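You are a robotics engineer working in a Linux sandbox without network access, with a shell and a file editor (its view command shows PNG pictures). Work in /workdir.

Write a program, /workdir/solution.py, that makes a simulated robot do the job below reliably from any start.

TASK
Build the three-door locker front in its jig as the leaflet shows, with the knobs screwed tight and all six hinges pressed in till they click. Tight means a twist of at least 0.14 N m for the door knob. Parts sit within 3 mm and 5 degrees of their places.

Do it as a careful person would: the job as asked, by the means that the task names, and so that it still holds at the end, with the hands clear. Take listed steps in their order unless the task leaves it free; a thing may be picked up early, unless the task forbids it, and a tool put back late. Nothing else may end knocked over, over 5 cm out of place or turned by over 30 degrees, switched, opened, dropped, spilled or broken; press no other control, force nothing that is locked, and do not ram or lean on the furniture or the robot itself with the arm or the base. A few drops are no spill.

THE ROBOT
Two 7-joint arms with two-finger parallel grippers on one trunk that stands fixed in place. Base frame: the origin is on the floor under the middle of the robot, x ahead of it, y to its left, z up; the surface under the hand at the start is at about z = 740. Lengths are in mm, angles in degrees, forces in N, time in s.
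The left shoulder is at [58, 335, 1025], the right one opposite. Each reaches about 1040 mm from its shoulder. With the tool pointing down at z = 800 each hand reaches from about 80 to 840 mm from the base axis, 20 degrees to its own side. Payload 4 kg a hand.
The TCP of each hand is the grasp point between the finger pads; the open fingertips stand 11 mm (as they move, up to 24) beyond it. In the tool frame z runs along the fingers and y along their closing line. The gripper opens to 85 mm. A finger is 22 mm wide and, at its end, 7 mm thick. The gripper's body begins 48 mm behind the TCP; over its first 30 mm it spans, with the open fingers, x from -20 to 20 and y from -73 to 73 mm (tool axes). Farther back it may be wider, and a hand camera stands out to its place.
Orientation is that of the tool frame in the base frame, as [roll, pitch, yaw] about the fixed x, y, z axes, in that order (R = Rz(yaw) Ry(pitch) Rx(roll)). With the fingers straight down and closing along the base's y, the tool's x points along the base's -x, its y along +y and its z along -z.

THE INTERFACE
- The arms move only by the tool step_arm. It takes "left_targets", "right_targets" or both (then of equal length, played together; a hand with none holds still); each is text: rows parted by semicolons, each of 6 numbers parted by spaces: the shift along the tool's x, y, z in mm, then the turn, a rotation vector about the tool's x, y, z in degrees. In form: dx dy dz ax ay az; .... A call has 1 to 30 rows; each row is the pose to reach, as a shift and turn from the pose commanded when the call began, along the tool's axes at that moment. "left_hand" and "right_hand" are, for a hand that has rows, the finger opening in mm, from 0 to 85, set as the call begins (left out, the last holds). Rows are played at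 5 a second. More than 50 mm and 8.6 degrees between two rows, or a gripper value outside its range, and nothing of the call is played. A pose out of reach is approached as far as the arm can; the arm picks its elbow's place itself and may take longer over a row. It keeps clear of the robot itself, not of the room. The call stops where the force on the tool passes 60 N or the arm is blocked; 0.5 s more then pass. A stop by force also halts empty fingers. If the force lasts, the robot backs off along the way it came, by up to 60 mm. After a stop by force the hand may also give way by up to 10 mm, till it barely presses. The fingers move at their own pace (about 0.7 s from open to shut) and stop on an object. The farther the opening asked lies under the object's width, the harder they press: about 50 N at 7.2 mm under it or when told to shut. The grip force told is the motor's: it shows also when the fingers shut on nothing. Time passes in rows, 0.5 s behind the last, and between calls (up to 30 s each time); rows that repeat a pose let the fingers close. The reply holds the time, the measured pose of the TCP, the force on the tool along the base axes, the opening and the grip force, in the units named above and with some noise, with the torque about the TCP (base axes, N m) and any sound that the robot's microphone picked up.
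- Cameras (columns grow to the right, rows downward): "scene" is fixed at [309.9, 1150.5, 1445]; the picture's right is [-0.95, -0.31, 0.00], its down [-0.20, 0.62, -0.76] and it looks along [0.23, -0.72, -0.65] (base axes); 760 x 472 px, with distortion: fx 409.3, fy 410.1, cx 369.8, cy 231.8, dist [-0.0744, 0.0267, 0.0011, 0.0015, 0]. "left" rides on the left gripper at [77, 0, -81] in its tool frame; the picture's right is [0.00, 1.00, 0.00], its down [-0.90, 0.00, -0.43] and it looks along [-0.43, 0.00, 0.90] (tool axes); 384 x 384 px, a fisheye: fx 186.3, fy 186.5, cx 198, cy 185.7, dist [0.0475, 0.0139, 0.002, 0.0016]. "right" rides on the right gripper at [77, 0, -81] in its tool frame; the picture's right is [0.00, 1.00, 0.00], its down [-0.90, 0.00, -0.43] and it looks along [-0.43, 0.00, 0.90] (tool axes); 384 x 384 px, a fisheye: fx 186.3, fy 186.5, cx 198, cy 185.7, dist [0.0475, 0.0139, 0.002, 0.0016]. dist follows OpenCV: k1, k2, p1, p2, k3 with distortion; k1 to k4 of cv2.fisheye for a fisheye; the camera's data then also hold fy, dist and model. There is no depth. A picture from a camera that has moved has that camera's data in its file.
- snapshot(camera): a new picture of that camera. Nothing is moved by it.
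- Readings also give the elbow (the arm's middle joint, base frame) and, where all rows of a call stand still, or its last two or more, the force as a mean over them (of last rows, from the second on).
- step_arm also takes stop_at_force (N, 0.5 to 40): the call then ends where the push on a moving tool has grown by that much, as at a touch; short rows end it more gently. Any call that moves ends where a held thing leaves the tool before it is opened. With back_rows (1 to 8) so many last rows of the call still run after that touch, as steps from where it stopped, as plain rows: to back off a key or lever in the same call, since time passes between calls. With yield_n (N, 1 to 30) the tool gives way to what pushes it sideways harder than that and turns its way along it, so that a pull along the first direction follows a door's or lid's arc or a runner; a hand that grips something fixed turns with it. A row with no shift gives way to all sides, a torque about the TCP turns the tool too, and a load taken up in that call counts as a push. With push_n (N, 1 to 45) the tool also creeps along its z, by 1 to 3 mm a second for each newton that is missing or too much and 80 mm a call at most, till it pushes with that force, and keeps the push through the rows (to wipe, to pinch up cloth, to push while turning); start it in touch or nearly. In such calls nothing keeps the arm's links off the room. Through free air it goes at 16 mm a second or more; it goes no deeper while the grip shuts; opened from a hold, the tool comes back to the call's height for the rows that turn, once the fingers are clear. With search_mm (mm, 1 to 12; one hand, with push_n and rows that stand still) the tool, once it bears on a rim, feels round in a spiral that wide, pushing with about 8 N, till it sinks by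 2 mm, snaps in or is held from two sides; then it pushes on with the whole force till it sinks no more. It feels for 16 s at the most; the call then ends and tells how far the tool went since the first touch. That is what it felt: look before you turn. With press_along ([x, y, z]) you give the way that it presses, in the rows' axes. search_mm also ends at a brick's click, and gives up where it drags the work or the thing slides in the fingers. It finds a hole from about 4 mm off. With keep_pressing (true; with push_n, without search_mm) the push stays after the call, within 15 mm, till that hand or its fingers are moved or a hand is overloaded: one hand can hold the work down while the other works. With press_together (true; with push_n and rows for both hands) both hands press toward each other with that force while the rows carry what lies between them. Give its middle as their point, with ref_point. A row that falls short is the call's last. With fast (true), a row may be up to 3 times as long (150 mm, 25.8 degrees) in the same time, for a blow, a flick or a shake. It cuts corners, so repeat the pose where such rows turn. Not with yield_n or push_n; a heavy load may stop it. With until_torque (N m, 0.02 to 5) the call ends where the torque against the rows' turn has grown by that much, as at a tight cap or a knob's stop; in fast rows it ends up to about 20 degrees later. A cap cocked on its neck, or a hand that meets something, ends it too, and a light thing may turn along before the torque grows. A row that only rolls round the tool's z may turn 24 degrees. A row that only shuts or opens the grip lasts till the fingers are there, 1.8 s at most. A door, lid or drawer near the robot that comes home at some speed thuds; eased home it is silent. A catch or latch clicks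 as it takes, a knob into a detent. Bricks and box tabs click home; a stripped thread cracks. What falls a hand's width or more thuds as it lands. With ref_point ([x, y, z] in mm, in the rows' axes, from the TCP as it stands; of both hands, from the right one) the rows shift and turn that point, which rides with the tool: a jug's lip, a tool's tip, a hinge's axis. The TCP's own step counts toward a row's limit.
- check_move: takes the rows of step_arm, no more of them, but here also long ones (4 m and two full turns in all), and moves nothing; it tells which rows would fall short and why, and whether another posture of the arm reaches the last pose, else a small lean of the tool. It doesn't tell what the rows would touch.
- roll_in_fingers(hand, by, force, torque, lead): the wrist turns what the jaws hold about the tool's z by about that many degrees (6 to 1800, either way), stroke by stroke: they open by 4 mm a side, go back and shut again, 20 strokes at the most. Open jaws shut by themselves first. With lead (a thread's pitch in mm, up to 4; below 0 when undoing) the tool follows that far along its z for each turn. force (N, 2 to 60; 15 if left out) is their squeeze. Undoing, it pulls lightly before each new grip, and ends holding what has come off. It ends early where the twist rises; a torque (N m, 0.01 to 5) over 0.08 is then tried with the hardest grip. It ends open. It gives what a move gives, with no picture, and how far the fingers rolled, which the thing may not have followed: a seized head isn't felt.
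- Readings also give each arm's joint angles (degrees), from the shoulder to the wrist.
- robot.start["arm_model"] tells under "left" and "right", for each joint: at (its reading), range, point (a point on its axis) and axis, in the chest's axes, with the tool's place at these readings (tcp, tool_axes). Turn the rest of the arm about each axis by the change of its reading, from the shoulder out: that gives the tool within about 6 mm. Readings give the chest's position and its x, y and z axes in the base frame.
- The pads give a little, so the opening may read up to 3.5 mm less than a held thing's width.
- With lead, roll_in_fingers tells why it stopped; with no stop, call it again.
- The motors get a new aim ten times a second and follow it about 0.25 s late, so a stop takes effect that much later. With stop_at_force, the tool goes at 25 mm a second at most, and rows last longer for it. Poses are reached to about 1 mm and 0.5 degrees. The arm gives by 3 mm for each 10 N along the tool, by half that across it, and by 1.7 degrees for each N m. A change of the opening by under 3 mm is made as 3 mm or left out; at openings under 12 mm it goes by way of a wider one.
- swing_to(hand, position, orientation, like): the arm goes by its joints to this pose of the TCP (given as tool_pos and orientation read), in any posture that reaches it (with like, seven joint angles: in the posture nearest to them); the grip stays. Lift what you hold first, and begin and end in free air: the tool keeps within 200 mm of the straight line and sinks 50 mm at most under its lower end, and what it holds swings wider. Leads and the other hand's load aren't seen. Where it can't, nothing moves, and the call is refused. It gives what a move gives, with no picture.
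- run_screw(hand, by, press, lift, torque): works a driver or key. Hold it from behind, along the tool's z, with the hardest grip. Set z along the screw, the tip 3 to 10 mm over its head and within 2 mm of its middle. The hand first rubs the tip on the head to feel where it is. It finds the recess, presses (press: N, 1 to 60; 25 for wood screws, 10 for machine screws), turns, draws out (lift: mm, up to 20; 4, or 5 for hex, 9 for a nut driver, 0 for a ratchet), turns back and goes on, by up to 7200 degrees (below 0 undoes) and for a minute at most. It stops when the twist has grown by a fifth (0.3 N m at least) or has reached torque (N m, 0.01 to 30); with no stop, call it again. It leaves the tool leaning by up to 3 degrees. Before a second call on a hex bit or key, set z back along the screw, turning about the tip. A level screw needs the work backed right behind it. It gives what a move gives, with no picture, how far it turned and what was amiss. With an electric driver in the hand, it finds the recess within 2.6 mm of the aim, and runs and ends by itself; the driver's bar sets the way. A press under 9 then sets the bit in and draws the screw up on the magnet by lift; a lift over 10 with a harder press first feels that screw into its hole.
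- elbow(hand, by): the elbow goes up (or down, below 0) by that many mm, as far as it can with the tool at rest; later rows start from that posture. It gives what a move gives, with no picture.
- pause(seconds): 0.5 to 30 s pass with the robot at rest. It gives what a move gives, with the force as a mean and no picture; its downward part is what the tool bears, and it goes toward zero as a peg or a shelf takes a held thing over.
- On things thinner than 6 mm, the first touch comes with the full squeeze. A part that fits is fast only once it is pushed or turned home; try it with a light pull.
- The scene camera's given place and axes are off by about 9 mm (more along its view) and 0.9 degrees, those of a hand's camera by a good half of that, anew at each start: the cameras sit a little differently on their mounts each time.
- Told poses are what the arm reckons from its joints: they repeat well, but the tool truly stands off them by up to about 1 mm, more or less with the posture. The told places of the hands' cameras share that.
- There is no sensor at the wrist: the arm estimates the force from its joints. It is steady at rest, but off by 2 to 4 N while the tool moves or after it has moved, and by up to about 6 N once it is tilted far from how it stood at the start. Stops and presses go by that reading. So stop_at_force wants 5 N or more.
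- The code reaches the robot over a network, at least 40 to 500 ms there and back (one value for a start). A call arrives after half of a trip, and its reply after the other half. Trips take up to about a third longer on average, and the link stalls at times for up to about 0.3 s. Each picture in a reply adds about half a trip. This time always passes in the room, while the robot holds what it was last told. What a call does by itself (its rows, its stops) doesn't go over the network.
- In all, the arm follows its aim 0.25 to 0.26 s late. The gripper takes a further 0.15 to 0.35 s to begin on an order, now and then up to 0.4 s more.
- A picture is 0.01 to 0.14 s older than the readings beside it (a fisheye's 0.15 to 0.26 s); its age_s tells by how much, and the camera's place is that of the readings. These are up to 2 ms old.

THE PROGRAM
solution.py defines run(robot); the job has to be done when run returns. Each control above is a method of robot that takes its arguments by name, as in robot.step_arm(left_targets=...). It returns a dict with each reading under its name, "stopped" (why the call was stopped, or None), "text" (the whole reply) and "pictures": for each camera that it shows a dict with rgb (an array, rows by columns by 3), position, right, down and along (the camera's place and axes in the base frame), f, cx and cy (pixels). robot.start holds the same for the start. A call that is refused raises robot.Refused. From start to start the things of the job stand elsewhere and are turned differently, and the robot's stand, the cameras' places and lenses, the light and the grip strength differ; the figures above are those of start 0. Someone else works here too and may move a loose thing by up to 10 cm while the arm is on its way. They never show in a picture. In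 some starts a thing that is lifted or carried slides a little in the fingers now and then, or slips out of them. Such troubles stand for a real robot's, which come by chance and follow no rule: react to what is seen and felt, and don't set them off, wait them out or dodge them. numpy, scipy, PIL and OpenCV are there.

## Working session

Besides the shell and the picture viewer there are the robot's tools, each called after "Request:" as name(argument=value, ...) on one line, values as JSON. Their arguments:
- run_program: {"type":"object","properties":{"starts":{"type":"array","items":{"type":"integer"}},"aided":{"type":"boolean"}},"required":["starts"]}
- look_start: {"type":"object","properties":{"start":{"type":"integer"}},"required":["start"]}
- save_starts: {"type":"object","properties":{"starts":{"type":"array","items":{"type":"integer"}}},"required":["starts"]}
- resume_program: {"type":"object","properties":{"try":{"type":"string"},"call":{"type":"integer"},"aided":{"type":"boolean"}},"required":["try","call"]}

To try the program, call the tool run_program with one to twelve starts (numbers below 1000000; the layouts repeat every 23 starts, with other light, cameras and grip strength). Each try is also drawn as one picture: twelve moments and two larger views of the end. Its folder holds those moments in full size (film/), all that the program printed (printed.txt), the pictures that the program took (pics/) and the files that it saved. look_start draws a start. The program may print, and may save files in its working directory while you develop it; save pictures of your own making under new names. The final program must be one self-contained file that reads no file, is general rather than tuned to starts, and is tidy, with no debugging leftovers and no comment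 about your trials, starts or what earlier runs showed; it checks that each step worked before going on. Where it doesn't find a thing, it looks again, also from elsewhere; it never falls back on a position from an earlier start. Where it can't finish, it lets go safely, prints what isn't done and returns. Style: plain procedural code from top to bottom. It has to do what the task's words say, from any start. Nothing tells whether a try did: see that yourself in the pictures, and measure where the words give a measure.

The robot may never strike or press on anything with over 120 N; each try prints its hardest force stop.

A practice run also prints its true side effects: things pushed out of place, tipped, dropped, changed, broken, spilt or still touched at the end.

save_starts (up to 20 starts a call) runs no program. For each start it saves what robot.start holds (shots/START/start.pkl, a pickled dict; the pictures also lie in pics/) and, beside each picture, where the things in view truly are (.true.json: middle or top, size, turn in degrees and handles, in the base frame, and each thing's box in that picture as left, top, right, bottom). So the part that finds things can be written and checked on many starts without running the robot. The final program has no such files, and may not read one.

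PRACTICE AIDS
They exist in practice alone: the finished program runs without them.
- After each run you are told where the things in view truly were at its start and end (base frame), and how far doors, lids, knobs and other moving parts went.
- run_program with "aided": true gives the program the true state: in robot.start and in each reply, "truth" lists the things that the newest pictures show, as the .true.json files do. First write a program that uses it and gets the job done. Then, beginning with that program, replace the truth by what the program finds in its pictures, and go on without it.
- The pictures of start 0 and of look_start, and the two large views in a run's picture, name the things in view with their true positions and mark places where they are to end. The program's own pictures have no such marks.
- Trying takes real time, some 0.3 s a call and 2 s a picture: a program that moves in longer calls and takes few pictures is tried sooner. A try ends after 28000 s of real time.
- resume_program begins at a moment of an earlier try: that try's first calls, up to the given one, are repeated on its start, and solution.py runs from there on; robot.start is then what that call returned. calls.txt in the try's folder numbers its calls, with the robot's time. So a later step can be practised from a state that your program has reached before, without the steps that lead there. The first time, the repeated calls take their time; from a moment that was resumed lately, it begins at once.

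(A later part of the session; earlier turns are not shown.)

```bash
cd /workdir; cat src/60_handle.py src/70_survey.py
```

```text
# ------------------------------------------------------------------------------------ handling

PARKING = {"left": tool_pose((380, 730, 1020), 180), "right": tool_pose((350, -540, 1020), 180)}

# How far a held part may be off along and about the tool's axes.
SLACK = {"door": (4, 0.5, 2, 3, 3, 6), "hinge": (4, 0.5, 1.5, 1, 6, 1)}
BAR_SLACK = (6, 0.5, 2, 1.5, 3, 0.5)


def travel(hand, goal, opening=None, hold=0):
    """Brings the hand and its load to the goal, after the other hand has made room."""
    other = HANDS[hand == "left"]
    if goal is not PARKING[hand] and gap(tool(other), PARKING[other]) > 10:
        travel(other, PARKING[other])
    load = state["load"] if state["load"] and state["load"]["hand"] == hand else None
    points = BODY[int(np.clip(max(read(hand, "width"), opening or 0), 0, 85))]
    if load:
        points = np.vstack([points, carried(load["in_hand"], part_points(load["part"]["kind"]))])
    goals = route(hand, within_reach(hand, goal), points, solids(without=load and load["part"]))
    move(hand, *goals, opening=opening, pace=25 if load else 40, hold=hold)


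def rise(hand, by=35):
    move(hand, within_reach(hand, shifted(tool(hand), dz=by)), pace=15)


def look(hand, point, height, yaw):
    """A picture from this height over the point, or from as near to there as the hand gets."""
    for pitch in (0, 8, 16, 24):
        pose = tool_pose((0, 0, 0), yaw, pitch)
        pose[:3, 3] = point + height * UP - carried(pose, CAMERA_MOUNT[:3, 3]) - np.r_[heading(yaw) * height / 8, 0]
        if reaches(hand, pose):
            break
    travel(hand, pose, 70, hold=2)
    return picture(hand)


def inspect(hand, part, grip):
    """Measures the part and its neighbours from above. Returns whether the grip still fits."""
    kind, before = part["kind"], part["pose"]
    travel(hand, nudged(before @ grip["pose"], (0, 0, -70, 0, 0, 0)), 60, hold=2)
    view = picture(hand)
    pose, share = measure([view], kind, before, resting_heights(kind, before, part))
    note("inspect", kind, between(before, pose), share)
    view["dbg"] = (kind, pose)
    if share < 0.55:
        raise Trouble(f"a {kind} is not where it was")
    part["pose"] = pose
    for other in state["parts"]:
        if other is not part and not other["placed"] and outside(pose[:3, 3], other["pose"], SHAPES[other["kind"]]["size"]) < 70:
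            near, share = fit([view], SHAPES[other["kind"]], other["pose"], (3, 3, 0, 0, 0, 1))
            other["pose"] = near if share > 0.8 else other["pose"]
    return gap(before, pose) < 10 and any(workable(part, pose, [(hand, grip)], 0))


def squared(kind, in_hand, grip):
    """The part's pose in the tool frame once the pads have centred it and turned it square to them."""
    if kind not in ("door", "knob"):
        across = in_hand[:3, int(kind == "hinge")]
        square = Rotation.align_vectors([(0, np.sign(across[1]), 0)], [across])[0].as_matrix()
        pivot = frame((0, 0, tip_length(grip["width"]) - 6))
        in_hand = pivot @ frame(axes=square) @ inv(pivot) @ in_hand
    return shifted(in_hand, dy=-carried(in_hand, (STUD_X * (kind == "door"), 0, -3))[1])


def take(hand, part, grip):
    """Grips the part, lifts it a little and sees how it sits in the fingers."""
    kind, at = part["kind"], part["pose"] @ grip["pose"]
    top = 11 if kind == "door" else SHAPES[kind]["rise"]
    over = at @ level(0, 0, grip["pose"][2, 3] - top - 32)
    move(hand, within_reach(hand, over), opening=grip["opening"], pace=15, hold=1)
    if feel(hand, at) and np.linalg.norm(between(tool(hand), at)[:3]) > 2:
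        raise Trouble(f"the fingers met something at a {kind}")
    width = set_fingers(hand, grip["squeeze"])
    note("take", kind, between(at, tool(hand)), width)
    if not -2 < width - grip["width"] < 3:
        raise Trouble(f"the fingers missed a {kind}")
    in_hand = squared(kind, inv(tool(hand)) @ part["pose"], grip)
    if feel(hand, within_reach(hand, shifted(tool(hand), dz=30)), 14, 6):
        raise Trouble(f"a {kind} did not come up with the fingers")
    state["load"] = dict(hand=hand, part=part, grip=grip, in_hand=in_hand)
    if kind == "door" and part["pose"][2, 3] > BLOCK_TOP + 14 and outside(part["pose"][:3, 3], state["jig"], JIG["size"]) > 0:
        state["fixtures"].append((part["pose"] @ level(0, 0, -18), (100, 100)))
    check_load()


def held_pose():
    return tool(state["load"]["hand"]) @ state["load"]["in_hand"]


def tool_for(pose, above=0.0):
    """Where the tool must be for its load to be this far above the pose."""
    return shifted(pose, dz=above) @ inv(state["load"]["in_hand"])


def still_held():
    return state["load"] and abs(read(state["load"]["hand"], "width") - state["load"]["grip"]["width"]) < 2.5


def check_load():
    """Measures anew how the load sits in the fingers, which hide a knob too much for that."""
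    load = state["load"]
    hand, kind = load["hand"], load["part"]["kind"]
    play(hand, [tool(hand)] * 2)
    if not still_held():
        raise Trouble(f"a {kind} slipped out of the fingers")
    if kind != "knob":
        views, pivot = [picture(hand)], inv(load["in_hand"]) @ level(0, 0, 18)
        slack = np.array(SLACK.get(kind, BAR_SLACK))
        fits = [fit(views, SHAPES[kind], held_pose(), slack, (4, 2, 1.5), pivot)]
        if fits[0][1] < 0.75:
            fits += [fit(views, SHAPES[kind], held_pose(), 2 * slack, (span, 6, 4, 2, 1.5), pivot) for span in (8, 16)]
        pose, share = max(fits, key=lambda result: result[1])
        note("load", kind, between(held_pose(), pose), share)
        views[0]["dbg"] = (kind, pose)
        if share < 0.45:
            raise Trouble(f"a {kind} does not sit in the fingers as it should")
        load["in_hand"] = inv(tool(hand)) @ pose


def release():
    """Opens the fingers and draws the hand back."""
    load = state["load"]
    load["part"]["pose"] = held_pose()
    set_fingers(load["hand"], load["grip"]["opening"])
    state["load"] = None
    rise(load["hand"])


def lay_down(target):
    """Sets the load down where it can lie free."""
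    hand, part = state["load"]["hand"], state["load"]["part"]
    travel(hand, tool_for(target, 25))
    feel(hand, tool_for(target, -6), 5, 2)
    note("laid", between(target, held_pose()))
    release()
    part["pose"] = flattened(part["pose"], target[2, 3])


def touch_top(hand, part, press):
    """Sets the shut fingertips on top of the part."""
    at = part["pose"] @ press["pose"]
    travel(hand, shifted(at, dz=15), 0, hold=3)
    feel(hand, shifted(at, dz=-8), 6, 2)
    return tool(hand)[2, 3] - at[2, 3]


def drag(hand, part, press, target):
    """Slides a part that lies too far off for a grip nearer, under the fingertips."""
    if abs(touch_top(hand, part, press)) > 5:
        raise Trouble(f"the fingertips missed a {part['kind']}")
    way = target[:2, 3] - part["pose"][:2, 3]
    count = int(min(np.linalg.norm(way) / 5 + 1, 26))
    start = tool(hand)
    push(hand, 8, [start] * 3 + [shifted(start, *way * k / count) for k in range(1, count + 1)])
    note("dragged", way, tool(hand)[:3, 3] - start[:3, 3], read(hand, "wrist_force"))
    part["pose"] = shifted(part["pose"], *(tool(hand) - start)[:2, 3])
    rise(hand)


def let_go():
    """After a setback: sets a load down safely, and gets the hands off whatever they touch."""
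    load = state["load"]
    if still_held():
        part, choice = load["part"], [(load["hand"], load["grip"])]
        spots = (spot for spot in free_spots(part) if any(workable(part, spot, choice)))
        try:
            lay_down(part["pose"] if gap(held_pose(), part["pose"]) < 25 else next(spots, part["pose"]))
        except Trouble:
            if still_held():
                feel(load["hand"], shifted(tool(load["hand"]), dz=TABLE - held_pose()[2, 3]), 6, 4)
    if state["load"]:
        load["part"]["pose"], state["load"] = held_pose(), None
    for hand in HANDS:
        if gap(tool(hand), PARKING[hand]) > 10:
            set_fingers(hand, max(read(hand, "width") + 10, 24))
            rise(hand, 50)


# ------------------------------------------------------------------------------ looking around

SURVEY = {"right": ((445, -230, 0), (700, -200, 15)),
          "left": ((445, 230, 0), (700, 250, 15), (640, 640, 15), (445, 680, 0))}

# The camera's place over a door, and the tool's yaw, pitch and roll.
CALIBRATION = (((-35, 35, 125), (90, 0, 0)), ((35, -35, 200), (90, 12, 0)), ((0, 0, 110), (135, -22, 0)),
               ((30, -40, 115), (180, 0, 0)), ((-30, 0, 150), (180, -12, 20)), ((-35, -30, 120), (270, 0, 0)),
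               ((20, 35, 170), (270, -15, -12)))


def survey(hand):
    views = []
    for x, y, pitch in SURVEY[hand]:
        travel(hand, tool_pose((x, y, 1040), 180, pitch), 85, hold=2)
        views.append(picture(hand))
    return views


def calibrate(hand, overview):
    """Finds how the camera sits on the hand, from pictures of a door. Returns those pictures."""
    points = grid_points((200, 900, -600, 1000), BLOCK_TOP + 18, 3)
    doors = find_rectangles(top_view(overview, ["orange"], points), points, (147, 157), range(-45, 45, 3), 3, 0.6)
    if not doors:
        raise Trouble("no door is to be seen")
    door = min((pose for pose, _ in doors), key=lambda pose: np.linalg.norm(pose[:3, 3] - SHOULDER[hand]))
    views = []
    for (x, y, z), (yaw, pitch, roll) in CALIBRATION:
        pose = tool_pose((0, 0, 0), SIDE[hand] * yaw, pitch, roll)
        pose[:3, 3] = door[:3, 3] + (x, SIDE[hand] * y, z) - carried(pose, CAMERA_MOUNT[:3, 3])
        if reaches(hand, pose):
            move(hand, pose, hold=2)
            views.append(picture(hand))
    rise(hand, 100)
    for yaw in (0, 90) if len(views) > 3 else ():
        share = fit(views, BARE_DOOR, door @ level(0, 0, 0, yaw), (20, 20, 6, 3, 3, 5), (16, 8, 3, 1.5), mount=True)[1]
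        note("calibrate", hand, share, state["mount"][hand])
        if share > 0.85:
            return views
        state["mount"][hand] = np.zeros(6)
    raise Trouble(f"the {hand} camera could not be calibrated")


def find_jig(views):
    points = grid_points((250, 950, -350, 870), BOARD, 3)
    found = find_rectangles(top_view(views, ["brown"], points), points, JIG["size"], np.arange(-6, 6.1, 0.5), 1, 0.3)
    if not found:
        raise Trouble("the jig is not to be seen")
    state["jig"] = found[0][0]


def get_to_know_the_bench():
    state.update(parts=[], fixtures=[], mount={hand: np.zeros(6) for hand in HANDS},
                 cast={hand: np.zeros(2) for hand in HANDS})
    views = []
    for hand in ("right", "left"):
        overview = survey(hand)
        balance_white(overview[:2])
        views += overview + calibrate(hand, overview)
    find_jig(views)
    take_stock(views)


def look_down_on(point, height):
    """A picture of this place by the hand that is nearer to it."""
    hand = min(HANDS, key=lambda name: np.linalg.norm(point - SHOULDER[name]))
    x, y, _ = point - SHOULDER[hand]
    return look(hand, point, height, 180 + np.degrees(np.arctan2(y, x)))


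def search_for(kind, last_seen=None):
    """Looks for missing parts: where one was last, from high up, and then closely all over the bench."""
    if last_seen is not None:
        find([look_down_on(np.r_[last_seen[:2, 3], TABLE], 270)], kind, 0.7)
    if missing(kind):
        views = survey("right") + survey("left")
        find(views, kind, 0.7)
    if missing(kind):
        places = [(x, y * np.sign(x), 0) for x in (-170, 20, 200) for y in (-520, -260, 0, 260, 520)]
        views += [look_down_on(place, 250) for place in carried(state["jig"], places)]
        find(views, kind)
```

```bash
cd /workdir; cat src/80_build.py dev/devtail.py dev/mk.py dev/full.py dev/show.py dev/L.py dev/chkplan.py
```

```text
# ------------------------------------------------------------------------------------- the job

# In the leaflet's order: the homes on the jig, and the height over them at which a part enters.
HOMES = {
    "plain rail": ([(-RAIL_X, 0, 18)], 11),
    "drilled rail": ([(RAIL_X, 0, 18)], 11),
    "stile": ([(0, y, 18, 90) for y in NOTCHES], 18),
    "door": ([(0, y, 18) for y in BAYS], 18),
    "knob": ([(STUD_X, y, 38) for y in BAYS], 11),
    "hinge": ([(74.5, bay + y, 20) for bay in BAYS for y in HINGE_Y], 10),
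}
KNOB_TORQUE = 0.28


def homes_of(kind):
    return [state["jig"] @ level(*place) for place in HOMES[kind][0]]


def landmarks(view, shape, home, places):
    """Where the marks that should lie at these places around a home truly are."""
    found = []
    for place in places:
        mark = level(*(home[:2, 3] + state["jig"][:2, :2] @ place), FRAME_TOP, yaw_of(state["jig"]))
        mark, share = fit([view], shape, mark, (3, 3, 0, 0, 0, 0), (4, 2.5, 1.5, 1.5))
        note("mark", mark[:2, 3] - home[:2, 3], share)
        if share < 0.45:
            raise Trouble("the place for a part is not to be seen")
        found.append(mark[:2, 3])
    return np.array(found)


def true_seat(kind, hand, grip, target):
    """The target, corrected by a close look at what the part has to fit into."""
    yaw, centre, jig = tool_angles(hand, target @ grip["pose"])[0], target[:3, 3], state["jig"]
    if kind == "stile":
        near, far = landmarks(look(hand, centre, 170, yaw), NOTCH, target, ((-RAIL_X, 0), (RAIL_X, 0)))
    elif kind == "hinge":
        near, far = landmarks(look(hand, centre, 125, yaw), HOLE, target, ((-11.5, 0), (11.5, 0)))
    elif kind == "door":
        holes = [(RAIL_X + RAIL_HOLE_X, y) for y in HINGE_Y]
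        far = landmarks(look(hand, centre + 60 * jig[:3, 0], 140, yaw), HOLE, target, holes).mean(0)
        near = far - 2 * holes[0][0] * jig[:2, 0]
    elif kind == "knob":
        door = level(*centre, yaw_of(jig)) @ level(-STUD_X, 0, -20)
        door, share = fit([look(hand, centre, 140, yaw)], SHAPES["door"], door, (3, 3, 0, 0, 0, 1))
        note("stud", carried(door, (STUD_X, 0, 20)) - centre, share)
        if share < 0.45:
            raise Trouble("the door for a knob is not to be seen")
        return frame(carried(door, (STUD_X, 0, 20)), target[:3, :3])
    else:
        views = [look(hand, carried(jig, (0, y, 0)), 175, yaw) for y in (290, -290)]
        seen, share = fit(views, JIG, jig, (4, 4, 0, 0, 0, 0.5), (8, 4, 2, 1.5))
        note("jig", seen[:3, 3], yaw_of(seen), between(jig, seen), share)
        if share < 0.35:
            raise Trouble("the jig's edges are not to be seen")
        state["jig"] = seen
        return seen @ inv(jig) @ target
    askew = np.degrees(np.arctan2(*(far - near)[::-1])) - yaw_of(jig)
    return level(*(near + far) / 2, centre[2], yaw_of(target) + askew)


def lower_into(target):
    """Lowers the load into its seat, and feels around for the seat if it bears on a rim."""
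    hand, kind = state["load"]["hand"], state["load"]["part"]["kind"]
    rim, enough = HOMES[kind][1], {"knob": 7.5, "hinge": 4.5}.get(kind, 2.2)
    for twist in (0, 0.5, -0.5):
        travel(hand, tool_for(target, rim + 16))
        check_load()
        aim = target @ level(0, 0, 0, twist)
        move(hand, tool_for(aim, rim + 4), pace=15, hold=1, within=1)
        feel(hand, tool_for(aim, -2), 6, 2)
        note("down", between(target, held_pose()))
        if still_held() and held_pose()[2, 3] - target[2, 3] > enough:
            push(hand, 14, [tool(hand)] * 3, search_mm=5 if kind == "knob" else 3)
            note("search", between(target, held_pose()))
        if not still_held():
            raise Trouble(f"a {kind} slipped out of the fingers")
        if held_pose()[2, 3] - target[2, 3] < enough:
            return
        rise(hand, 15)
    raise Trouble(f"a {kind} does not go into its place")


def screw_tight(hand):
    """Turns the knob in the fingers until the twist has risen to the torque."""
    for _ in range(6):
        reply = order("roll_in_fingers", hand=hand, by=1800, torque=KNOB_TORQUE, lead=1)
        rep(hand, "roll")
        if "rose to the torque" in reply["text"]:
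            return
    raise Trouble("a knob does not get tight")


def press_home(hand, part):
    """Presses on a hinge's knuckle until it clicks."""
    presses = workable(part, part["pose"], PRESSES["hinge"])
    hand, press = min(islice(presses, 12), key=lambda choice: choice[1]["cost"] + 4 * (choice[0] != hand), default=(hand, None))
    if press is None:
        raise Trouble("a hinge is out of reach")
    for more in (0, 3, 3):
        height = touch_top(hand, part, press)
        push(hand, 45, [tool(hand)] * 10)
        if "snap" not in state["heard"] and more:
            play(hand, [shifted(tool(hand), dz=-more)] * 3)
        note("pressed", height, tool(hand)[2, 3] - (part["pose"] @ press["pose"])[2, 3], read(hand, "wrist_force"), state["heard"])
        rise(hand, 40)
        if "snap" in state["heard"]:
            return
    raise Trouble("a hinge does not click")


def check_seat(hand, part, target):
    """Looks whether the part lies flush in its place."""
    kind = part["kind"]
    view = look(hand, target[:3, 3], 125 if kind in ("hinge", "knob") else 170, tool_angles(hand, tool(hand))[0])
    pose, share = fit([view], SHAPES[kind], target, (3, 3, 5, 0, 0, 0) if kind == "knob" else (3, 3, 5, 3, 3, 1))
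    note("verify", kind, between(target, pose), share)
    view["dbg"] = (kind, pose)
    if share < 0.45 or gap(pose, target) > 4.5 or pose[2, 3] - target[2, 3] > (4 if kind in ("hinge", "knob") else 2.6):
        raise Trouble(f"a {kind} does not lie flush in its place")


def carry_out(how, part, hand, grip, target, **_):
    """Makes one planned move, unless a close look calls for a new plan."""
    kind = part["kind"]
    if how == "fit":
        target = true_seat(kind, hand, grip, target)
    if not inspect(hand, part, grip):
        return
    if how == "drag":
        return drag(hand, part, grip, target)
    take(hand, part, grip)
    if how == "relay":
        return lay_down(target)
    state["heard"] = ""
    lower_into(target)
    if kind == "knob":
        screw_tight(hand)
    release()
    part["pose"] = target
    if kind == "hinge":
        press_home(hand, part)
    check_seat(hand, part, target)
    part["placed"] = True


def install(kind):
    """Fits all parts of one kind. After a setback it lets go, finds the part anew and goes on."""
    homes, lost = homes_of(kind), None
    for _ in range(5 * len(homes) + 6):
        step = None
        try:
            if lost:
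                let_go()
                state["parts"] = [part for part in state["parts"] if part is not lost]
                search_for(lost["kind"], lost.get("pose"))
            elif missing(kind):
                search_for(kind)
            lost = None
            step = next_move(kind, homes)
            note("step", kind, step["how"], step["hand"], step["grip"]["cost"], step["part"]["pose"][:2, 3], step["target"][:2, 3])
            carry_out(**step)
            homes = [home for home in homes if not (home is step["home"] and step["part"]["placed"])]
            mark(f"{kind}{len(homes)}")
        except Trouble as trouble:
            print(f"Setback: {trouble}.")
            note("SETBACK", trouble)
            lost = step["part"] if step else {"kind": kind}
        if not homes:
            return
    raise Trouble(f"{len(homes)} of the {SHAPES[kind]['count']} {kind}s could not be fitted")


def run(robot):
    state.update(robot=robot, reading=robot.start, load=None, heard="")
    to_do = list(HOMES)
    try:
        for last_chance in (False, False, True):
            try:
                get_to_know_the_bench()
                break
            except Trouble:
                if last_chance:
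                    raise
        mark("known")
        while to_do:
            install(to_do[0])
            to_do.pop(0)
        print("The locker front is built.")
    except Trouble as trouble:
        print(f"Stopped: {trouble}. Not done: {', '.join(kind + 's' for kind in to_do)}.")
    try:
        let_go()
        for hand in HANDS:
            travel(hand, PARKING[hand])
    except Trouble as trouble:
        print(f"The hands are not parked: {trouble}.")


import pickle, time, traceback, base64, zlib
np.set_printoptions(suppress=True, precision=2, linewidth=200)
LOG = {'views': [], 'marks': {}, 'notes': []}
_picture = picture
def picture(hand):
    view = _picture(hand); LOG['views'].append(view); view['n'] = len(LOG['views']) - 1
    view['stack'] = [f.name for f in traceback.extract_stack()[-4:-1]]; view['t'] = state['reading']['t']
    return view
_order = order
def order(control, **arguments):
    if control != 'check_move': state['calls'] = state.get('calls', 0) + 1
    reply = _order(control, **arguments)
    if 'left_tool_pos' in reply:
        h = arguments.get('hand') or ('left' if 'left_targets' in arguments else 'right')
        extra = [l[:200] for l in reply['text'].split('\n') if not l.startswith(('left_', 'right_', 'chest', 't:', 'left joints', 'right joints'))]
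        LOG.setdefault('calls', []).append(f"{state['calls']} t{reply['t']:.0f} {traceback.extract_stack()[-5].name}/{traceback.extract_stack()[-4].name} {control[:4]} {h[0]} {read(h,'tool_pos')} {tool_angles(h,tool(h)).round()} r{np.linalg.norm(wrist_from_shoulder(h,tool(h))):.0f} J{read(h,'joint angles').round()} E{read(h,'elbow').round()} F{read(h,'wrist_force')} w{read(h,'width')} {extra or ''}")
    return reply
def plain_state():
    return {k: ({a: b for a, b in v.items() if a not in ('pictures', 'truth')} if k == 'reading' else v) for k, v in state.items() if k != 'robot'}
def mark(name):
    LOG['marks'][name] = pickle.dumps(plain_state())
QUIET = False
def note(*items):
    line = f"[{state.get('calls',0)} t{state['reading']['t']:.0f} v{len(LOG['views'])-1}] " + ' '.join(f'{v:.2f}' if isinstance(v, float) else str(v) for v in items)
    LOG['notes'].append(line)
    if not QUIET: print(line)
def dump():
    keep = lambda w: {k: v for k, v in w.items() if isinstance(k, str) and k not in ('maps', 'mask', 'masked')}
    pickle.dump({'views': [keep(w) for w in LOG['views']], 'marks': LOG['marks'], 'state': plain_state()}, open('log.pkl', 'wb'))
    open('moves.txt', 'w').write('\n'.join(LOG.get('calls', [])) + '\n')
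    open('notes.txt', 'w').write('\n'.join(LOG['notes']) + '\n')
def rep(h, tag=''):
    r = state['reading']; note(tag, r[h+'_tool_pos'], r[h+'_orientation'], 'F', r[h+'_wrist_force'], 'M', r[h+'_moment'], 'w', r[h+'_width'], [l[:400] for l in r['text'].split('\n') if not l.startswith(('left_', 'right_', 'chest', 't:', 'left joints', 'right joints'))])
def restore(robot):
    state.update(pickle.loads(zlib.decompress(base64.b64decode(SAVED)))); state.update(robot=robot)
    if 'left_tool_pos' in robot.start: state['reading'] = robot.start
_move = move
def move(hand, *goals, **k):
    try: _move(hand, *goals, **k)
    except Trouble:
        rep(hand, 'FAILED MOVE'); note(read(hand, 'joint angles'), 'goal', goals[-1][:3, 3], tool_angles(hand, goals[-1]), len(goals)); raise
"mk.py experiment [run mark] -> solution.py"
import sys,glob,pickle,zlib,base64
s=''.join(open(f).read() for f in sorted(glob.glob('/workdir/src/[0-9]*.py')))+open('/workdir/dev/devtail.py').read()
if len(sys.argv)>2:
    b=pickle.load(open(f'/workdir/runs/{sys.argv[2]}/log.pkl','rb'))['marks'][sys.argv[3]]
    s+=f'SAVED="{base64.b64encode(zlib.compress(b)).decode()}"\n'; print('resume at call',pickle.loads(b)['calls'])
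s+=open(sys.argv[1]).read()
compile(s,'s','exec'); open('/workdir/solution.py','w').write(s)
QUIET = True
_run = run
def run(robot):
    try: _run(robot)
    finally: dump()
exec(open('/workdir/dev/L.py').read())
d=pickle.load(open(f'/workdir/runs/{sys.argv[1]}/log.pkl','rb')); state.update(d['state']); V=d['views']; ims=[]
sc=2 if len(sys.argv)<7 else 1.3
for n in sys.argv[2:]:
    v=V[int(n)]; im=cv2.resize(v['rgb'][:,:,::-1],None,fx=sc,fy=sc,interpolation=cv2.INTER_CUBIC)
    if 'dbg' in v and not n.startswith('0'): draw(v,SHAPES[v['dbg'][0]] if isinstance(v['dbg'][0],str) else v['dbg'][0],v['dbg'][1],sc,im)
    cv2.putText(im,f"{n} {v['stack'][-2:]}",(5,20),0,0.5,(255,255,255),1); ims.append(im)
c=2 if len(ims)<5 else 3
while len(ims)%c and len(ims)>1: ims.append(ims[0]*0)
cv2.imwrite('/workdir/m.png',np.vstack([np.hstack(ims[i:i+c]) for i in range(0,len(ims),c)]))
import sys,pickle,json,glob,numpy as np,cv2
sys.path.insert(0,'/workdir/dev')
from geo import mont
src=''.join(open(f).read() for f in sorted(glob.glob('/workdir/src/[0-9]*.py')))
exec(compile(src,'all.py','exec'))
np.set_printoptions(suppress=True,precision=2,linewidth=200)
def load(run):
    d=pickle.load(open(f'/workdir/runs/{run}/log.pkl','rb')); state.clear(); state.update(d['state']); return d['views']
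def topim(view,x,y,z,w,h,res):
    "up=+x right=-y"
    u,v=np.meshgrid(np.arange(int(w/res))*res,np.arange(int(h/res))*res)
    P=np.stack([x+h/2-v,y+w/2-u,0*u+z],-1); m=pixels(view,P).astype(np.float32)
    return cv2.remap(view['rgb'],m[...,0],m[...,1],cv2.INTER_CUBIC)[:,:,::-1].copy()
def mosaic(views,area,z,cell):
    pts=grid_points(area,z,cell); tot=0;W=1e-12
    for view in views:
        where=pixels(view,pts); ray=camera_of(view)[:3,3]-pts
        w=((sample(clear_pixels(view),where)>0.99)*(ray[...,2]/np.linalg.norm(ray,axis=-1))**16)[...,None]
        tot=tot+w*sample(view['rgb'],where);W=W+w
    return np.clip(tot/W,0,255).astype(np.uint8)[::-1,::-1,::-1].copy()
def load(run):
    d=pickle.load(open(f'/workdir/runs/{run}/log.pkl','rb')); state.clear(); state.update(d['state'])
    for v in d['views']:
        if 'hidden' not in v: v['hidden']=[carried(v['tool'], box_points(*box, 12)) for box in gripper_boxes(v['opening'])]
    return d['views']
def truth(s):
    seen={}
    for n in range(s%23,130,23):
        for f in glob.glob(f'/workdir/shots/{n}/pics/*.true.json'):
            for t in json.load(open(f))['things']:
                if not any(k[0]==t['name'] and np.hypot(k[1][0]-t['centre'][0],k[1][1]-t['centre'][1])<5 for k in seen): seen[(t['name'],tuple(t['centre']))]=t
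    return list(seen.values())
def jig_of(s):
    d=min([t['centre'] for t in truth(s) if t['name']=='locker door'],key=lambda c:c[1]); return level(round(d[0]+10,-1),round(d[1]+478,-1),BOARD)
def draw(view,shape,pose,scale=3,im=None,col=(0,255,255)):
    if im is None:
        im=cv2.resize(view['rgb'][:,:,::-1],None,fx=scale,fy=scale,interpolation=cv2.INTER_CUBIC)
        m=cv2.resize(clear_pixels(view),None,fx=scale,fy=scale,interpolation=cv2.INTER_NEAREST); cv2.drawContours(im,cv2.findContours(m,cv2.RETR_LIST,cv2.CHAIN_APPROX_NONE)[0],-1,(255,0,0),1)
    if shape is not None:
        for p in pixels(view,carried(pose,shape['outline'][:,:3])): cv2.circle(im,tuple(int(round(v)) for v in (p+0.5)*scale-0.5),1,col,-1)
    return im
def note(*a): print(*a)
exec(open('/workdir/dev/L.py').read())
import time,os
note=lambda *a:None
for run in sys.argv[1:]:
    s=int(run.split('start')[1]); f=f'/workdir/dev/stock{s}.pkl'
    if not os.path.exists(f):
        V=load(run); sv=V[:20]; state.update(jig=jig_of(s),parts=[],fixtures=[]); state['cast']={h:np.zeros(2) for h in HANDS}
        for h in HANDS: balance_white([v for v in sv if v['hand']==h][:2])
        take_stock(sv); pickle.dump({k:state[k] for k in ('jig','parts','fixtures','leaflet')},open(f,'wb'))
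    state.clear(); state.update(pickle.load(open(f,'rb'))); t0=time.time(); out=[]
    for kind in ("plain rail","drilled rail","stile","door","knob","hinge"):
        homes=homes_of(kind); o=kind[:5]+':'
        while homes:
            try: m=next_move(kind,homes)
            except Trouble: o+=f' FAIL{len(homes)}'; break
            o+=f" {m['hand'][0].upper()}{m['grip']['cost']:.0f}"+({'relay':'>'+m['part']['kind'][0],'drag':f"~{gap(m['part']['pose'],m['target']):.0f}",'fit':''}[m['how']])
            m['part']['pose']=m['target']
            if m['how']=='fit': m['part']['placed']=True; homes=[h for h in homes if h is not m['home']]
        out.append(o)
    print(s,' | '.join(out),round(time.time()-t0))
```

```bash
cd /workdir; ls; ls runs | tail -20; ls runs/017_start2; cat runs/017_start2/notes.txt | cut -c1-170 | tail -60
```

```text
dev
m.png
m2.png
pics
runs
shots
solution.py
src
start0
tab.py
010_start4
010_start5
010_start6
010_start7
010_start8
010_start9
011_start0
012_start0
013_start0
014_start0
014_start9
015_start0
015_start9
016_start0
017_start0
017_start11
017_start2
017_start3
017_start6
017_start9
calls.txt
film
film.png
log.pkl
moves.txt
notes.txt
pics
printed.txt
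solution.py
[577 t1561 v128] SETBACK the left hand did not get where it was sent (out of reach)
[579 t1563 v128] FAILED MOVE [319.4, -109.4, 1221.5] [178.5, -0.3, 20.7] F [-0.7, 0.2, -0.9] M [0.07, -0.14, 0.09] w 84.70 ['left hand out of reach, approached as far as 
[579 t1563 v128] [ 59.4  32.6   0.3  28.6  -0.1 117.3 -79.9] goal [ 304.44  -82.75 1263.3 ] [200.7   0.2   1.1] 1
[579 t1563 v128] SETBACK the left hand did not get where it was sent (out of reach)
[581 t1565 v128] FAILED MOVE [316.2, -101.5, 1232.6] [177.5, 0.0, 20.7] F [-0.3, -0.7, 0.0] M [0.18, -0.06, 0.13] w 84.70 ['left hand out of reach, approached as far as t
[581 t1565 v128] [ 61.4  30.7   7.9  29.6  -5.2 117.4 -77.9] goal [ 299.97  -76.31 1271.5 ] [200.7   0.3   1.4] 1
[581 t1565 v128] SETBACK the left hand did not get where it was sent (out of reach)
[583 t1567 v128] FAILED MOVE [313.5, -96.9, 1238.6] [177.3, -0.2, 20.8] F [0.7, -1.9, -2.1] M [0.33, 0.09, 0.07] w 84.70 ['left hand out of reach, approached as far as th
[583 t1567 v128] [ 58.6  30.   -0.9  29.7   0.2 117.6 -80.1] goal [ 297.01  -69.16 1282.6 ] [200.7   0.    2.5] 1
[583 t1567 v128] SETBACK the left hand did not get where it was sent (out of reach)
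[585 t1568 v128] FAILED MOVE [310.4, -92.1, 1243.7] [177.0, -0.3, 20.8] F [0.9, 1.0, -1.2] M [-0.02, 0.13, 0.0] w 84.70 ['left hand out of reach, approached as far as the
[585 t1568 v128] [ 58.7  29.   -0.8  30.5   0.2 117.5 -80.1] goal [ 293.98  -64.15 1288.3 ] [200.8   0.2   2.7] 1
[585 t1568 v128] SETBACK the left hand did not get where it was sent (out of reach)
[587 t1570 v128] FAILED MOVE [307.4, -87.6, 1248.3] [176.8, -0.3, 20.8] F [1.2, 0.0, -1.4] M [0.07, 0.15, 0.01] w 84.70 ['left hand out of reach, approached as far as the
[587 t1570 v128] [ 58.7  28.1  -0.9  31.    0.2 117.7 -80.2] goal [ 291.17  -59.65 1293.8 ] [200.79   0.3    3.  ] 1
[587 t1570 v128] SETBACK the left hand did not get where it was sent (out of reach)
[589 t1572 v128] FAILED MOVE [305.5, -84.3, 1251.6] [176.4, -0.4, 20.8] F [-0.2, -0.6, -0.4] M [0.18, -0.03, 0.04] w 84.70 ['left hand out of reach, approached as far as 
[589 t1572 v128] [ 58.7  27.2  -0.9  32.    0.2 117.2 -80.2] goal [ 288.44  -55.68 1298.3 ] [200.79   0.3    3.2 ] 1
[589 t1572 v128] SETBACK the left hand did not get where it was sent (out of reach)
[591 t1573 v128] FAILED MOVE [303.4, -80.2, 1255.5] [176.3, -0.4, 20.8] F [-0.8, 0.9, -1.9] M [0.02, -0.1, 0.01] w 84.70 ['left hand out of reach, approached as far as th
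[591 t1573 v128] [ 58.7  26.7  -0.9  32.    0.2 117.7 -80.1] goal [ 287.32  -54.16 1301.9 ] [200.79   0.4    3.7 ] 1
[591 t1573 v128] SETBACK the left hand did not get where it was sent (out of reach)
[593 t1575 v128] FAILED MOVE [301.4, -77.0, 1259.1] [175.8, -0.5, 20.8] F [0.8, -1.2, -0.9] M [0.25, 0.09, 0.08] w 84.70 ['left hand out of reach, approached as far as th
[593 t1575 v128] [ 58.7  25.7  -0.9  33.    0.3 117.2 -80.2] goal [ 285.2   -49.53 1305.6 ] [200.79   0.4    3.7 ] 1
[593 t1575 v128] SETBACK the left hand did not get where it was sent (out of reach)
[595 t1576 v128] FAILED MOVE [299.0, -73.7, 1263.4] [175.9, -0.5, 20.8] F [-1.1, -2.6, -0.7] M [0.43, -0.2, 0.08] w 84.70 ['left hand out of reach, approached as far as t
[595 t1576 v128] [ 58.7  25.4  -0.9  32.5   0.3 117.9 -80.2] goal [ 283.9   -47.45 1309.1 ] [200.78   0.5    4.1 ] 1
[595 t1576 v128] SETBACK the left hand did not get where it was sent (out of reach)
[597 t1578 v128] FAILED MOVE [296.7, -70.0, 1266.9] [175.4, -0.7, 20.8] F [-1.3, 0.3, -0.3] M [0.06, -0.23, 0.09] w 84.70 ['left hand out of reach, approached as far as t
[597 t1578 v128] [ 58.7  24.4  -1.   33.5   0.3 117.4 -80.2] goal [ 280.48  -42.37 1313.4 ] [200.78   0.5    4.1 ] 1
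[597 t1578 v128] SETBACK the left hand did not get where it was sent (out of reach)
[599 t1580 v128] FAILED MOVE [295.3, -66.1, 1269.9] [175.4, -0.6, 20.8] F [-1.6, -1.4, -1.2] M [0.3, -0.24, 0.09] w 84.70 ['left hand out of reach, approached as far as t
[599 t1580 v128] [ 58.6  23.9  -1.   33.6   0.3 117.8 -80.1] goal [ 279.28  -40.51 1317.1 ] [200.77   0.7    4.6 ] 1
[599 t1580 v128] SETBACK the left hand did not get where it was sent (out of reach)
[601 t1581 v128] FAILED MOVE [293.2, -63.1, 1274.2] [174.9, -0.8, 20.8] F [1.2, -1.8, -2.3] M [0.37, 0.14, 0.07] w 84.70 ['left hand out of reach, approached as far as th
[601 t1581 v128] [ 58.7  23.1  -1.   34.1   0.3 117.6 -80.2] goal [ 277.59  -36.42 1320.  ] [200.78   0.6    4.6 ] 1
[601 t1581 v128] SETBACK the left hand did not get where it was sent (out of reach)
[603 t1583 v128] FAILED MOVE [291.4, -60.8, 1276.7] [174.4, -0.9, 20.8] F [1.9, -0.7, -1.5] M [0.19, 0.24, 0.14] w 84.70 ['left hand out of reach, approached as far as th
[603 t1583 v128] [ 58.7  22.3  -1.   34.9   0.4 117.2 -80.2] goal [ 275.87  -33.83 1324.2 ] [200.76   0.8    5.1 ] 1
[603 t1583 v128] SETBACK the left hand did not get where it was sent (out of reach)
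[605 t1585 v128] FAILED MOVE [289.3, -56.6, 1280.2] [174.1, -1.0, 20.8] F [-0.1, 0.1, -0.1] M [0.07, -0.07, 0.12] w 84.70 ['left hand out of reach, approached as far as t
[605 t1585 v128] [ 58.7  21.5  -1.   35.4   0.4 117.2 -80.2] goal [ 274.79  -32.62 1326.9 ] [200.76   0.9    5.5 ] 1
[605 t1585 v128] SETBACK the left hand did not get where it was sent (out of reach)
[607 t1586 v128] FAILED MOVE [287.2, -52.1, 1287.9] [173.1, -0.7, 20.8] F [-0.7, -0.4, 0.7] M [0.15, -0.03, 0.19] w 84.70 ['left hand out of reach, approached as far as t
[607 t1586 v128] [ 54.5  20.8  -9.4  35.2   3.7 117.2 -82. ] goal [ 272.96  -29.64 1330.8 ] [200.75   1.     5.9 ] 1
[607 t1586 v128] SETBACK the left hand did not get where it was sent (out of reach)
[609 t1588 v128] FAILED MOVE [285.0, -47.0, 1295.3] [172.6, -0.8, 20.9] F [-1.9, -1.6, -1.6] M [0.33, -0.26, 0.22] w 84.70 ['left hand out of reach, approached as far as 
[609 t1588 v128] [ 54.4  20.2  -9.4  34.7   3.7 117.8 -81.9] goal [ 270.51  -24.22 1338.2 ] [200.86   0.7    6.9 ] 1
[609 t1588 v128] SETBACK the left hand did not get where it was sent (out of reach)
[611 t1590 v128] FAILED MOVE [283.0, -44.2, 1298.1] [172.1, -0.9, 20.8] F [-0.2, -0.4, -0.8] M [0.16, -0.02, 0.11] w 84.70 ['left hand out of reach, approached as far as 
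[611 t1590 v128] [ 57.7  19.   -2.   35.7   0.3 117.4 -80.2] goal [ 266.62  -16.6  1345.3 ] [200.85   0.8    7.4 ] 1
[611 t1590 v128] SETBACK the left hand did not get where it was sent (out of reach)
[613 t1591 v128] FAILED MOVE [281.7, -42.1, 1300.2] [172.1, -0.9, 20.9] F [-0.2, -0.1, -1.2] M [0.1, -0.02, 0.04] w 84.70 ['left hand out of reach, approached as far as t
[613 t1591 v128] [ 57.7  18.8  -2.1  35.5   0.4 117.8 -80.3] goal [ 265.61  -15.17 1347.9 ] [200.84   0.9    7.8 ] 1
[613 t1591 v128] SETBACK the left hand did not get where it was sent (out of reach)
[615 t1593 v128] FAILED MOVE [280.0, -39.8, 1302.3] [171.7, -1.1, 20.9] F [-0.2, -1.4, -0.5] M [0.32, -0.06, 0.03] w 84.70 ['left hand out of reach, approached as far as 
[615 t1593 v128] [ 57.7  18.   -2.2  36.3   0.4 117.3 -80.3] goal [ 263.71  -12.21 1350.3 ] [200.84   0.9    7.9 ] 1
[615 t1593 v128] SETBACK the left hand did not get where it was sent (out of reach)
[617 t1594 v128] FAILED MOVE [277.3, -35.9, 1306.5] [171.2, -1.2, 20.9] F [0.4, 0.5, -1.8] M [-0.05, 0.04, 0.06] w 84.70 ['left hand out of reach, approached as far as th
[617 t1594 v128] [ 57.7  17.2  -2.2  36.7   0.4 117.2 -80.3] goal [ 263.02  -11.6  1352.8 ] [200.82   1.1    8.4 ] 1
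```

```bash
cd /workdir; ls runs/017_start0 runs/017_start0/film; cat runs/017_start0/notes.txt | cut -c1-150 | head -150
```

```text
runs/017_start0:
calls.txt
film
film.png
log.pkl
moves.txt
notes.txt
pics
printed.txt
solution.py

runs/017_start0/film:
00_0s.png
01_39s.png
02_62s.png
03_119s.png
04_177s.png
05_257s.png
06_318s.png
07_486s.png
08_814s.png
09_1132s.png
10_1259s.png
11_1467s.png
[22 t36 v8] calibrate right 1.00 [ 6.81 -4.85  8.46 -0.24  0.31 -0.14]
[46 t72 v19] calibrate left 1.00 [-3.5   1.24 -6.96 -0.72 -0.04  0.38]
[46 t72 v19] found door [ 541.09 -218.01  780.  ] 1.93 0.00 0.96 False
[46 t72 v19] found door [568.22 738.84 780.  ] -3.00 0.00 0.94 False
[46 t72 v19] found door [378.58 738.58 780.  ] 1.93 0.00 0.94 False
[46 t72 v19] found drilled rail [396.06 235.3  758.  ] 0.57 0.00 0.91 False
[46 t72 v19] found plain rail [319.04 298.45 758.  ] 0.07 0.00 0.83 False
[46 t72 v19] found stile [718.56 169.65 758.  ] -17.81 0.00 0.98 False
[46 t72 v19] found stile [730.25 709.24 758.  ] 6.32 0.00 0.98 False
[46 t72 v19] found stile [708.61 469.99 758.  ] 10.13 0.00 0.97 False
[46 t72 v19] found stile [887.36 -20.54 758.  ] -90.81 0.00 0.95 False
[46 t72 v19] found hinge [ 400.33 -279.45  756.  ] -0.02 0.00 0.91 False
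[46 t72 v19] found hinge [ 400.19 -217.71  756.  ] -0.34 0.00 0.88 False
[46 t72 v19] found hinge [ 399.86 -155.77  756.  ] -0.07 0.00 0.83 False
[46 t72 v19] found hinge [ 326.94 -217.43  756.  ] -0.87 0.00 0.82 False
[46 t72 v19] found hinge [ 326.57 -278.95  756.  ] -1.67 0.00 0.81 False
[46 t72 v19] found hinge [ 326.23 -155.5   756.  ] -0.19 0.00 0.77 False
[46 t72 v19] found knob [ 768.27 -159.72  760.  ] -90.00 0.00 0.92 False
[46 t72 v19] found knob [763.03 -96.91 760.  ] -90.00 0.00 0.89 False
[46 t72 v19] found knob [ 662.7  -322.63  760.  ] -90.00 0.00 0.81 False
[46 t72 v19] step plain rail fit left 0.00 [319.04 298.45] [457. 262.]
[51 t98 v21] jig [549.24 261.2  749.  ] 0.20 [-0.76 -0.8   0.    0.    0.    0.2 ] 0.90
[53 t102 v22] inspect plain rail [ 1.65  0.33  0.    0.    0.   -0.06] 0.98
[56 t108 v22] take plain rail [ 0.08  0.29 -0.04  0.1  -0.1   0.11] 35.80
[59 t110 v23] load plain rail [ 0.11 -0.2   0.12  0.21  0.13 -0.04] 0.97
[62 t114 v24] load plain rail [ 0.02 -0.05  0.11  0.04 -0.   -0.01] 0.97
[64 t118 v24] down [ 0.59  0.05 -0.07  0.25  0.12 -0.05]
[68 t122 v25] verify plain rail [ 0.42  0.18 -1.58  0.3   0.25 -0.14] 0.98
[68 t122 v25] step drilled rail fit left 20.00 [397.45 233.95] [642.24 261.52]
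[72 t129 v27] jig [549.34 261.06 749.  ] 0.16 [ 0.1  -0.15  0.    0.    0.   -0.04] 0.76
[74 t132 v28] inspect drilled rail [0.19 0.42 0.   0.   0.   0.16] 0.98
[77 t137 v28] take drilled rail [-0.13 -0.36  0.36 -0.1  -0.2  -0.12] 35.80
[80 t140 v29] load drilled rail [ 0.06 -0.26  0.09  0.24 -0.57 -0.2 ] 0.86
[83 t144 v30] load drilled rail [-0.06 -0.   -0.14 -0.11 -0.5   0.  ] 0.92
[85 t148 v30] down [ 0.16 -0.4   0.06  0.13  0.03 -0.25]
[89 t152 v31] verify drilled rail [ 0.06 -0.69 -1.28  0.64  0.76 -0.17] 0.98
[89 t152 v31] step stile fit left 0.00 [718.56 169.65] [549.08 359.06]
[91 t157 v32] mark [-93.41  -0.1 ] 0.97
[91 t157 v32] mark [92.31 -0.35] 0.95
[93 t160 v33] inspect stile [ 0.9  -1.86  0.    0.    0.   -0.26] 0.97
[96 t165 v33] take stile [-0.12  0.3  -1.54 -0.2   0.1  -0.08] 35.80
[99 t168 v34] load stile [-0.09  0.79  0.12  0.12 -0.18 -0.11] 0.97
[102 t173 v35] load stile [-0.12  0.01  0.01 -0.05 -0.15 -0.08] 0.97
[104 t177 v35] down [-0.2   0.87  0.23 -0.04  0.27 -0.11]
[108 t181 v36] verify stile [-0.27  0.84 -0.07 -0.92  0.36 -0.13] 0.94
[108 t181 v36] step stile fit left 7.50 [708.61 469.99] [548.54 555.06]
[110 t184 v37] mark [-93.99  -0.35] 0.97
[110 t184 v37] mark [92.49 -0.7 ] 0.97
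[112 t187 v38] inspect stile [ 1.48 -2.05  0.    0.    0.   -0.11] 0.97
[115 t193 v38] take stile [-0.52 -0.04 -0.94  0.1  -0.1  -0.08] 35.80
[118 t196 v39] load stile [ 0.04 -0.14  0.32  0.5   0.13 -0.01] 0.97
[121 t200 v40] load stile [ 0.13 -0.01 -0.06 -0.06  0.06 -0.03] 0.97
[123 t205 v40] down [-0.21 -0.2   0.51  0.34 -0.11  0.07]
[127 t209 v41] verify stile [ 0.03 -1.   -0.68  0.93  0.1   0.03] 0.97
[127 t209 v41] step stile fit right 16.00 [887.36 -20.54] [549.61 163.06]
[130 t218 v42] mark [-91.73  -0.44] 0.97
[130 t218 v42] mark [93.   -1.26] 0.60
[132 t221 v43] inspect stile [-0.24 -0.63  0.    0.    0.    0.06] 0.97
[135 t226 v43] take stile [-0.28 -0.33 -0.16 -0.01 -0.2  -0.3 ] 35.80
[138 t229 v44] load stile [-0.05 -0.14 -0.64  0.23  0.32 -0.03] 0.97
[141 t236 v45] load stile [-0.09  0.06 -0.14  0.05  0.1  -0.07] 0.97
[143 t240 v45] down [-0.8  -0.82 -0.8   0.17  0.34  0.1 ]
[147 t244 v46] verify stile [-0.09  0.85 -0.46 -0.65  0.84  0.06] 0.96
[147 t244 v46] step stile fit left 16.00 [730.25 709.24] [550.15 -32.94]
[150 t257 v47] mark [-93.1    0.39] 0.97
[150 t257 v47] mark [91.94 -0.12] 0.95
[152 t262 v48] inspect stile [ 1.16 -1.55  0.    0.    0.   -0.02] 0.97
[155 t268 v48] take stile [-0.7   0.03 -0.18 -0.06  0.1   0.09] 35.80
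[158 t270 v49] load stile [-0.32 -0.3   0.98 -0.77 -0.11 -0.14] 0.97
[162 t279 v50] load stile [-0.03 -0.24  0.42 -0.02  0.    0.01] 0.97
[164 t283 v50] down [-0.17  0.09  1.81 -0.29 -0.1   0.12]
[168 t288 v51] verify stile [-0.38  0.53 -0.74 -0.88 -0.28  0.13] 0.93
[168 t288 v51] step door fit right 0 [ 541.09 -218.01] [549.88  65.06]
[172 t302 v52] mark [ 86.45 -48.14] 0.98
[172 t302 v52] mark [86.61 47.44] 0.98
[174 t306 v53] inspect door [-0.6   0.42  0.    0.    0.   -0.08] 0.98
[177 t311 v53] take door [ 0.07  0.3   0.2  -0.2  -0.    0.15] 4.50
[180 t314 v54] load door [ 0.34 -0.13 -0.72 -0.03  0.29  0.1 ] 0.98
[183 t318 v55] load door [ 0.06 -0.28  0.69 -0.04  0.97 -0.14] 0.86
[185 t322 v55] down [ 0.17 -0.15  0.95 -0.07  0.16  0.05]
[189 t326 v56] verify door [ 0.16 -0.1  -0.32  0.16 -0.04  0.09] 0.99
[189 t326 v56] step door fit left 0 [568.22 738.84] [548.81 457.06]
[192 t336 v57] mark [ 86.09 -48.48] 0.98
[192 t336 v57] mark [86.24 47.63] 0.98
[194 t340 v58] inspect door [ 0.65 -0.98  0.    0.    0.   -0.03] 0.98
[197 t345 v58] take door [-0.07 -0.58 -0.3   0.3   0.1   0.07] 4.50
[200 t348 v59] load door [-0.17  0.6  -0.52 -0.31  0.41 -0.03] 0.97
[203 t352 v60] load door [-0.09 -0.3   0.44 -0.08  0.62 -0.15] 0.92
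[205 t356 v60] down [ 0.1  -0.62  0.81 -0.19 -0.07 -0.07]
[209 t361 v61] verify door [ 0.05 -0.72 -0.08  0.22 -0.06 -0.06] 0.98
[209 t361 v61] step door fit left 0 [378.58 738.58] [549.34 261.06]
[211 t363 v62] mark [ 85.98 -48.73] 0.98
[211 t363 v62] mark [86.05 47.71] 0.98
[213 t368 v63] inspect door [ 0.21 -1.01  0.    0.    0.    0.14] 0.98
[216 t373 v63] take door [-0.04  0.34  0.2  -0.4   0.   -0.12] 4.50
[219 t376 v64] load door [-0.13  0.88  0.18 -0.24 -0.36 -0.09] 0.97
[222 t382 v65] load door [-0.04 -0.42  0.37 -0.18 -0.8  -0.17] 0.51
[224 t386 v65] down [ 0.52 -0.1  -0.23  0.08 -0.16 -0.03]
[228 t391 v66] verify door [ 0.49  0.2  -0.14  0.47  0.11 -0.16] 0.86
[228 t391 v66] step knob fit right 0 [ 662.7  -322.63] [504.38  64.93]
[231 t402 v67] stud [ 0.53 -0.56  0.  ] 0.92
[233 t406 v68] inspect knob [-0.27 -0.72  0.    0.    0.    0.  ] 0.82
[236 t412 v68] take knob [-0.9   0.81  0.43  0.2  -0.2   0.  ] 29.40
[242 t424 v68] down [-0.23 -0.19  4.9   0.   -0.    0.34]
[243 t486 v68] roll [502.9, 64.1, 805.3] [-179.3, 0.5, -149.6] F [0.4, 1.5, -0.8] M [-0.13, 0.06, -0.06] w 41.90 ['fingers rolled: 840.0', 'strokes: 6
[244 t559 v68] roll [503.1, 63.2, 804.3] [179.4, 0.4, -149.6] F [1.2, 0.7, 0.8] M [-0.01, 0.21, 0.06] w 42.20 ['fingers rolled: 900.0', 'strokes: 6']
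[245 t612 v68] roll [502.6, 62.7, 803.1] [-178.6, -0.4, 18.0] F [0.9, 0.8, 0.3] M [-0.09, 0.23, 0.07] w 42.90 ['fingers rolled: 405.0', 'strokes: 5', 
[249 t616 v69] verify knob [ 0.51 -0.09  1.02  0.    0.   -0.  ] 0.99
[249 t616 v69] step knob relay right 30 [ 768.27 -159.72] [741.34 200.06]
[251 t620 v70] inspect knob [ 0.62 -0.56  0.    0.    0.    0.  ] 0.93
[254 t626 v70] take knob [-0.31 -0.32 -0.54 -0.2  -0.1   0.17] 29.40
[258 t637 v70] laid [-0.05 -0.07 -0.   -0.04  0.08  0.05]
[260 t640 v70] step knob fit left 0 [741.27 200.11] [503.31 456.93]
[263 t651 v71] stud [ 0.2  -0.28  0.  ] 0.97
[265 t654 v72] inspect knob [-0.82 -2.63  0.    0.    0.    0.  ] 0.72
[268 t660 v72] take knob [ 0.06 -0.   -0.27 -0.1   0.   -0.35] 29.40
[274 t670 v72] down [ 0.16 -0.39  9.   -0.05 -0.09 -0.01]
[275 t688 v72] search [-1.17  0.49  4.1   0.25 -0.37 -0.61]
[276 t753 v72] roll [504.4, 459.3, 804.5] [-179.7, 0.6, 169.8] F [-1.0, 0.5, -0.4] M [-0.14, -0.02, 0.08] w 43.20 ['fingers rolled: 880.0', 'strokes: 
[277 t814 v72] roll [502.4, 459.6, 803.1] [-179.6, 0.8, 170.0] F [-0.1, 0.7, -0.4] M [-0.18, -0.03, 0.21] w 43.50 ['fingers rolled: 720.0', 'strokes: 
[278 t878 v72] roll [502.5, 459.0, 801.9] [179.7, -1.4, -36.3] F [-0.2, -0.5, -0.1] M [0.02, -0.03, 0.13] w 43.50 ['fingers rolled: 553.0', 'strokes: 
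[282 t882 v73] verify knob [-1.9  -0.61  1.67  0.    0.   -0.  ] 0.99
[282 t882 v73] step knob relay left 30 [762.92 -96.46] [741.34 200.06]
[284 t887 v74] inspect knob [-0.29 -1.11  0.    0.    0.    0.  ] 0.99
[287 t893 v74] take knob [-0.61  0.4   0.1   0.1  -0.2   0.  ] 30.10
[291 t903 v74] laid [ 0.59  0.03 -1.12 -0.17 -0.1  -0.1 ]
[293 t905 v74] step knob fit left 0 [741.38 199.47] [503.84 260.93]
[295 t908 v75] stud [0.72 0.13 0.  ] 0.93
[297 t911 v76] inspect knob [-0.22  0.21  0.    0.    0.    0.  ] 0.82
[300 t917 v76] take knob [ 0.7   0.16 -0.67 -0.1   0.2  -0.1 ] 29.40
[306 t927 v76] down [ 0.01  0.24  9.7  -0.04 -0.14  0.24]
[307 t944 v76] search [-3.32 -3.41  4.59  0.52 -0.51 -0.25]
[308 t1007 v76] roll [502.7, 263.4, 804.5] [-179.8, 0.4, 139.8] F [0.4, -0.4, -0.4] M [0.13, 0.02, 0.22] w 43.50 ['fingers rolled: 880.0', 'strokes: 6
[309 t1067 v76] roll [502.2, 263.0, 802.6] [179.4, 0.0, 139.9] F [-0.5, -1.3, 1.0] M [0.17, 0.03, 0.19] w 43.50 ['fingers rolled: 720.0', 'strokes: 5'
[310 t1132 v76] roll [501.8, 264.3, 801.2] [-178.6, 0.6, -66.5] F [-1.0, -1.5, -0.8] M [0.22, -0.08, -0.05] w 43.20 ['fingers rolled: 553.0', 'strokes
[314 t1136 v77] verify knob [-0.41 -1.67  1.83  0.    0.   -0.  ] 0.99
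[314 t1136 v77] step hinge fit right 0 [ 400.33 -279.45] [624.51  17.26]
[317 t1145 v78] mark [-10.02  -0.06] 0.93
[317 t1145 v78] mark [12.19 -0.46] 0.98
[319 t1149 v79] inspect hinge [ 0.04 -0.14  0.    0.    0.    0.03] 0.91
[322 t1155 v79] take hinge [-0.17  0.51 -0.51  0.1  -0.3   0.11] 32.00
[325 t1158 v80] load hinge [-0.7   0.06  0.11 -0.2   1.1  -0.06] 0.84
[328 t1162 v81] load hinge [ 0.18  0.   -0.09 -0.1  -1.9  -0.17] 0.86
[332 t1168 v81] down [-0.26  0.12  1.22  0.1  -0.3   0.28]
[338 t1183 v81] pressed 1.40 0.00 [-16.6 -11.4  44.9] heard: snap
[342 t1187 v82] verify hinge [ 0.36 -0.64 -0.12  0.45 -0.55  0.08] 0.84
[342 t1187 v82] step hinge fit left 0 [ 399.86 -155.77] [623.98 213.26]
[346 t1200 v83] mark [-11.19   1.69] 0.93
[346 t1200 v83] mark [11.77  0.13] 0.98
[348 t1203 v84] inspect hinge [-0.91  1.35  0.    0.    0.    0.53] 0.95
```

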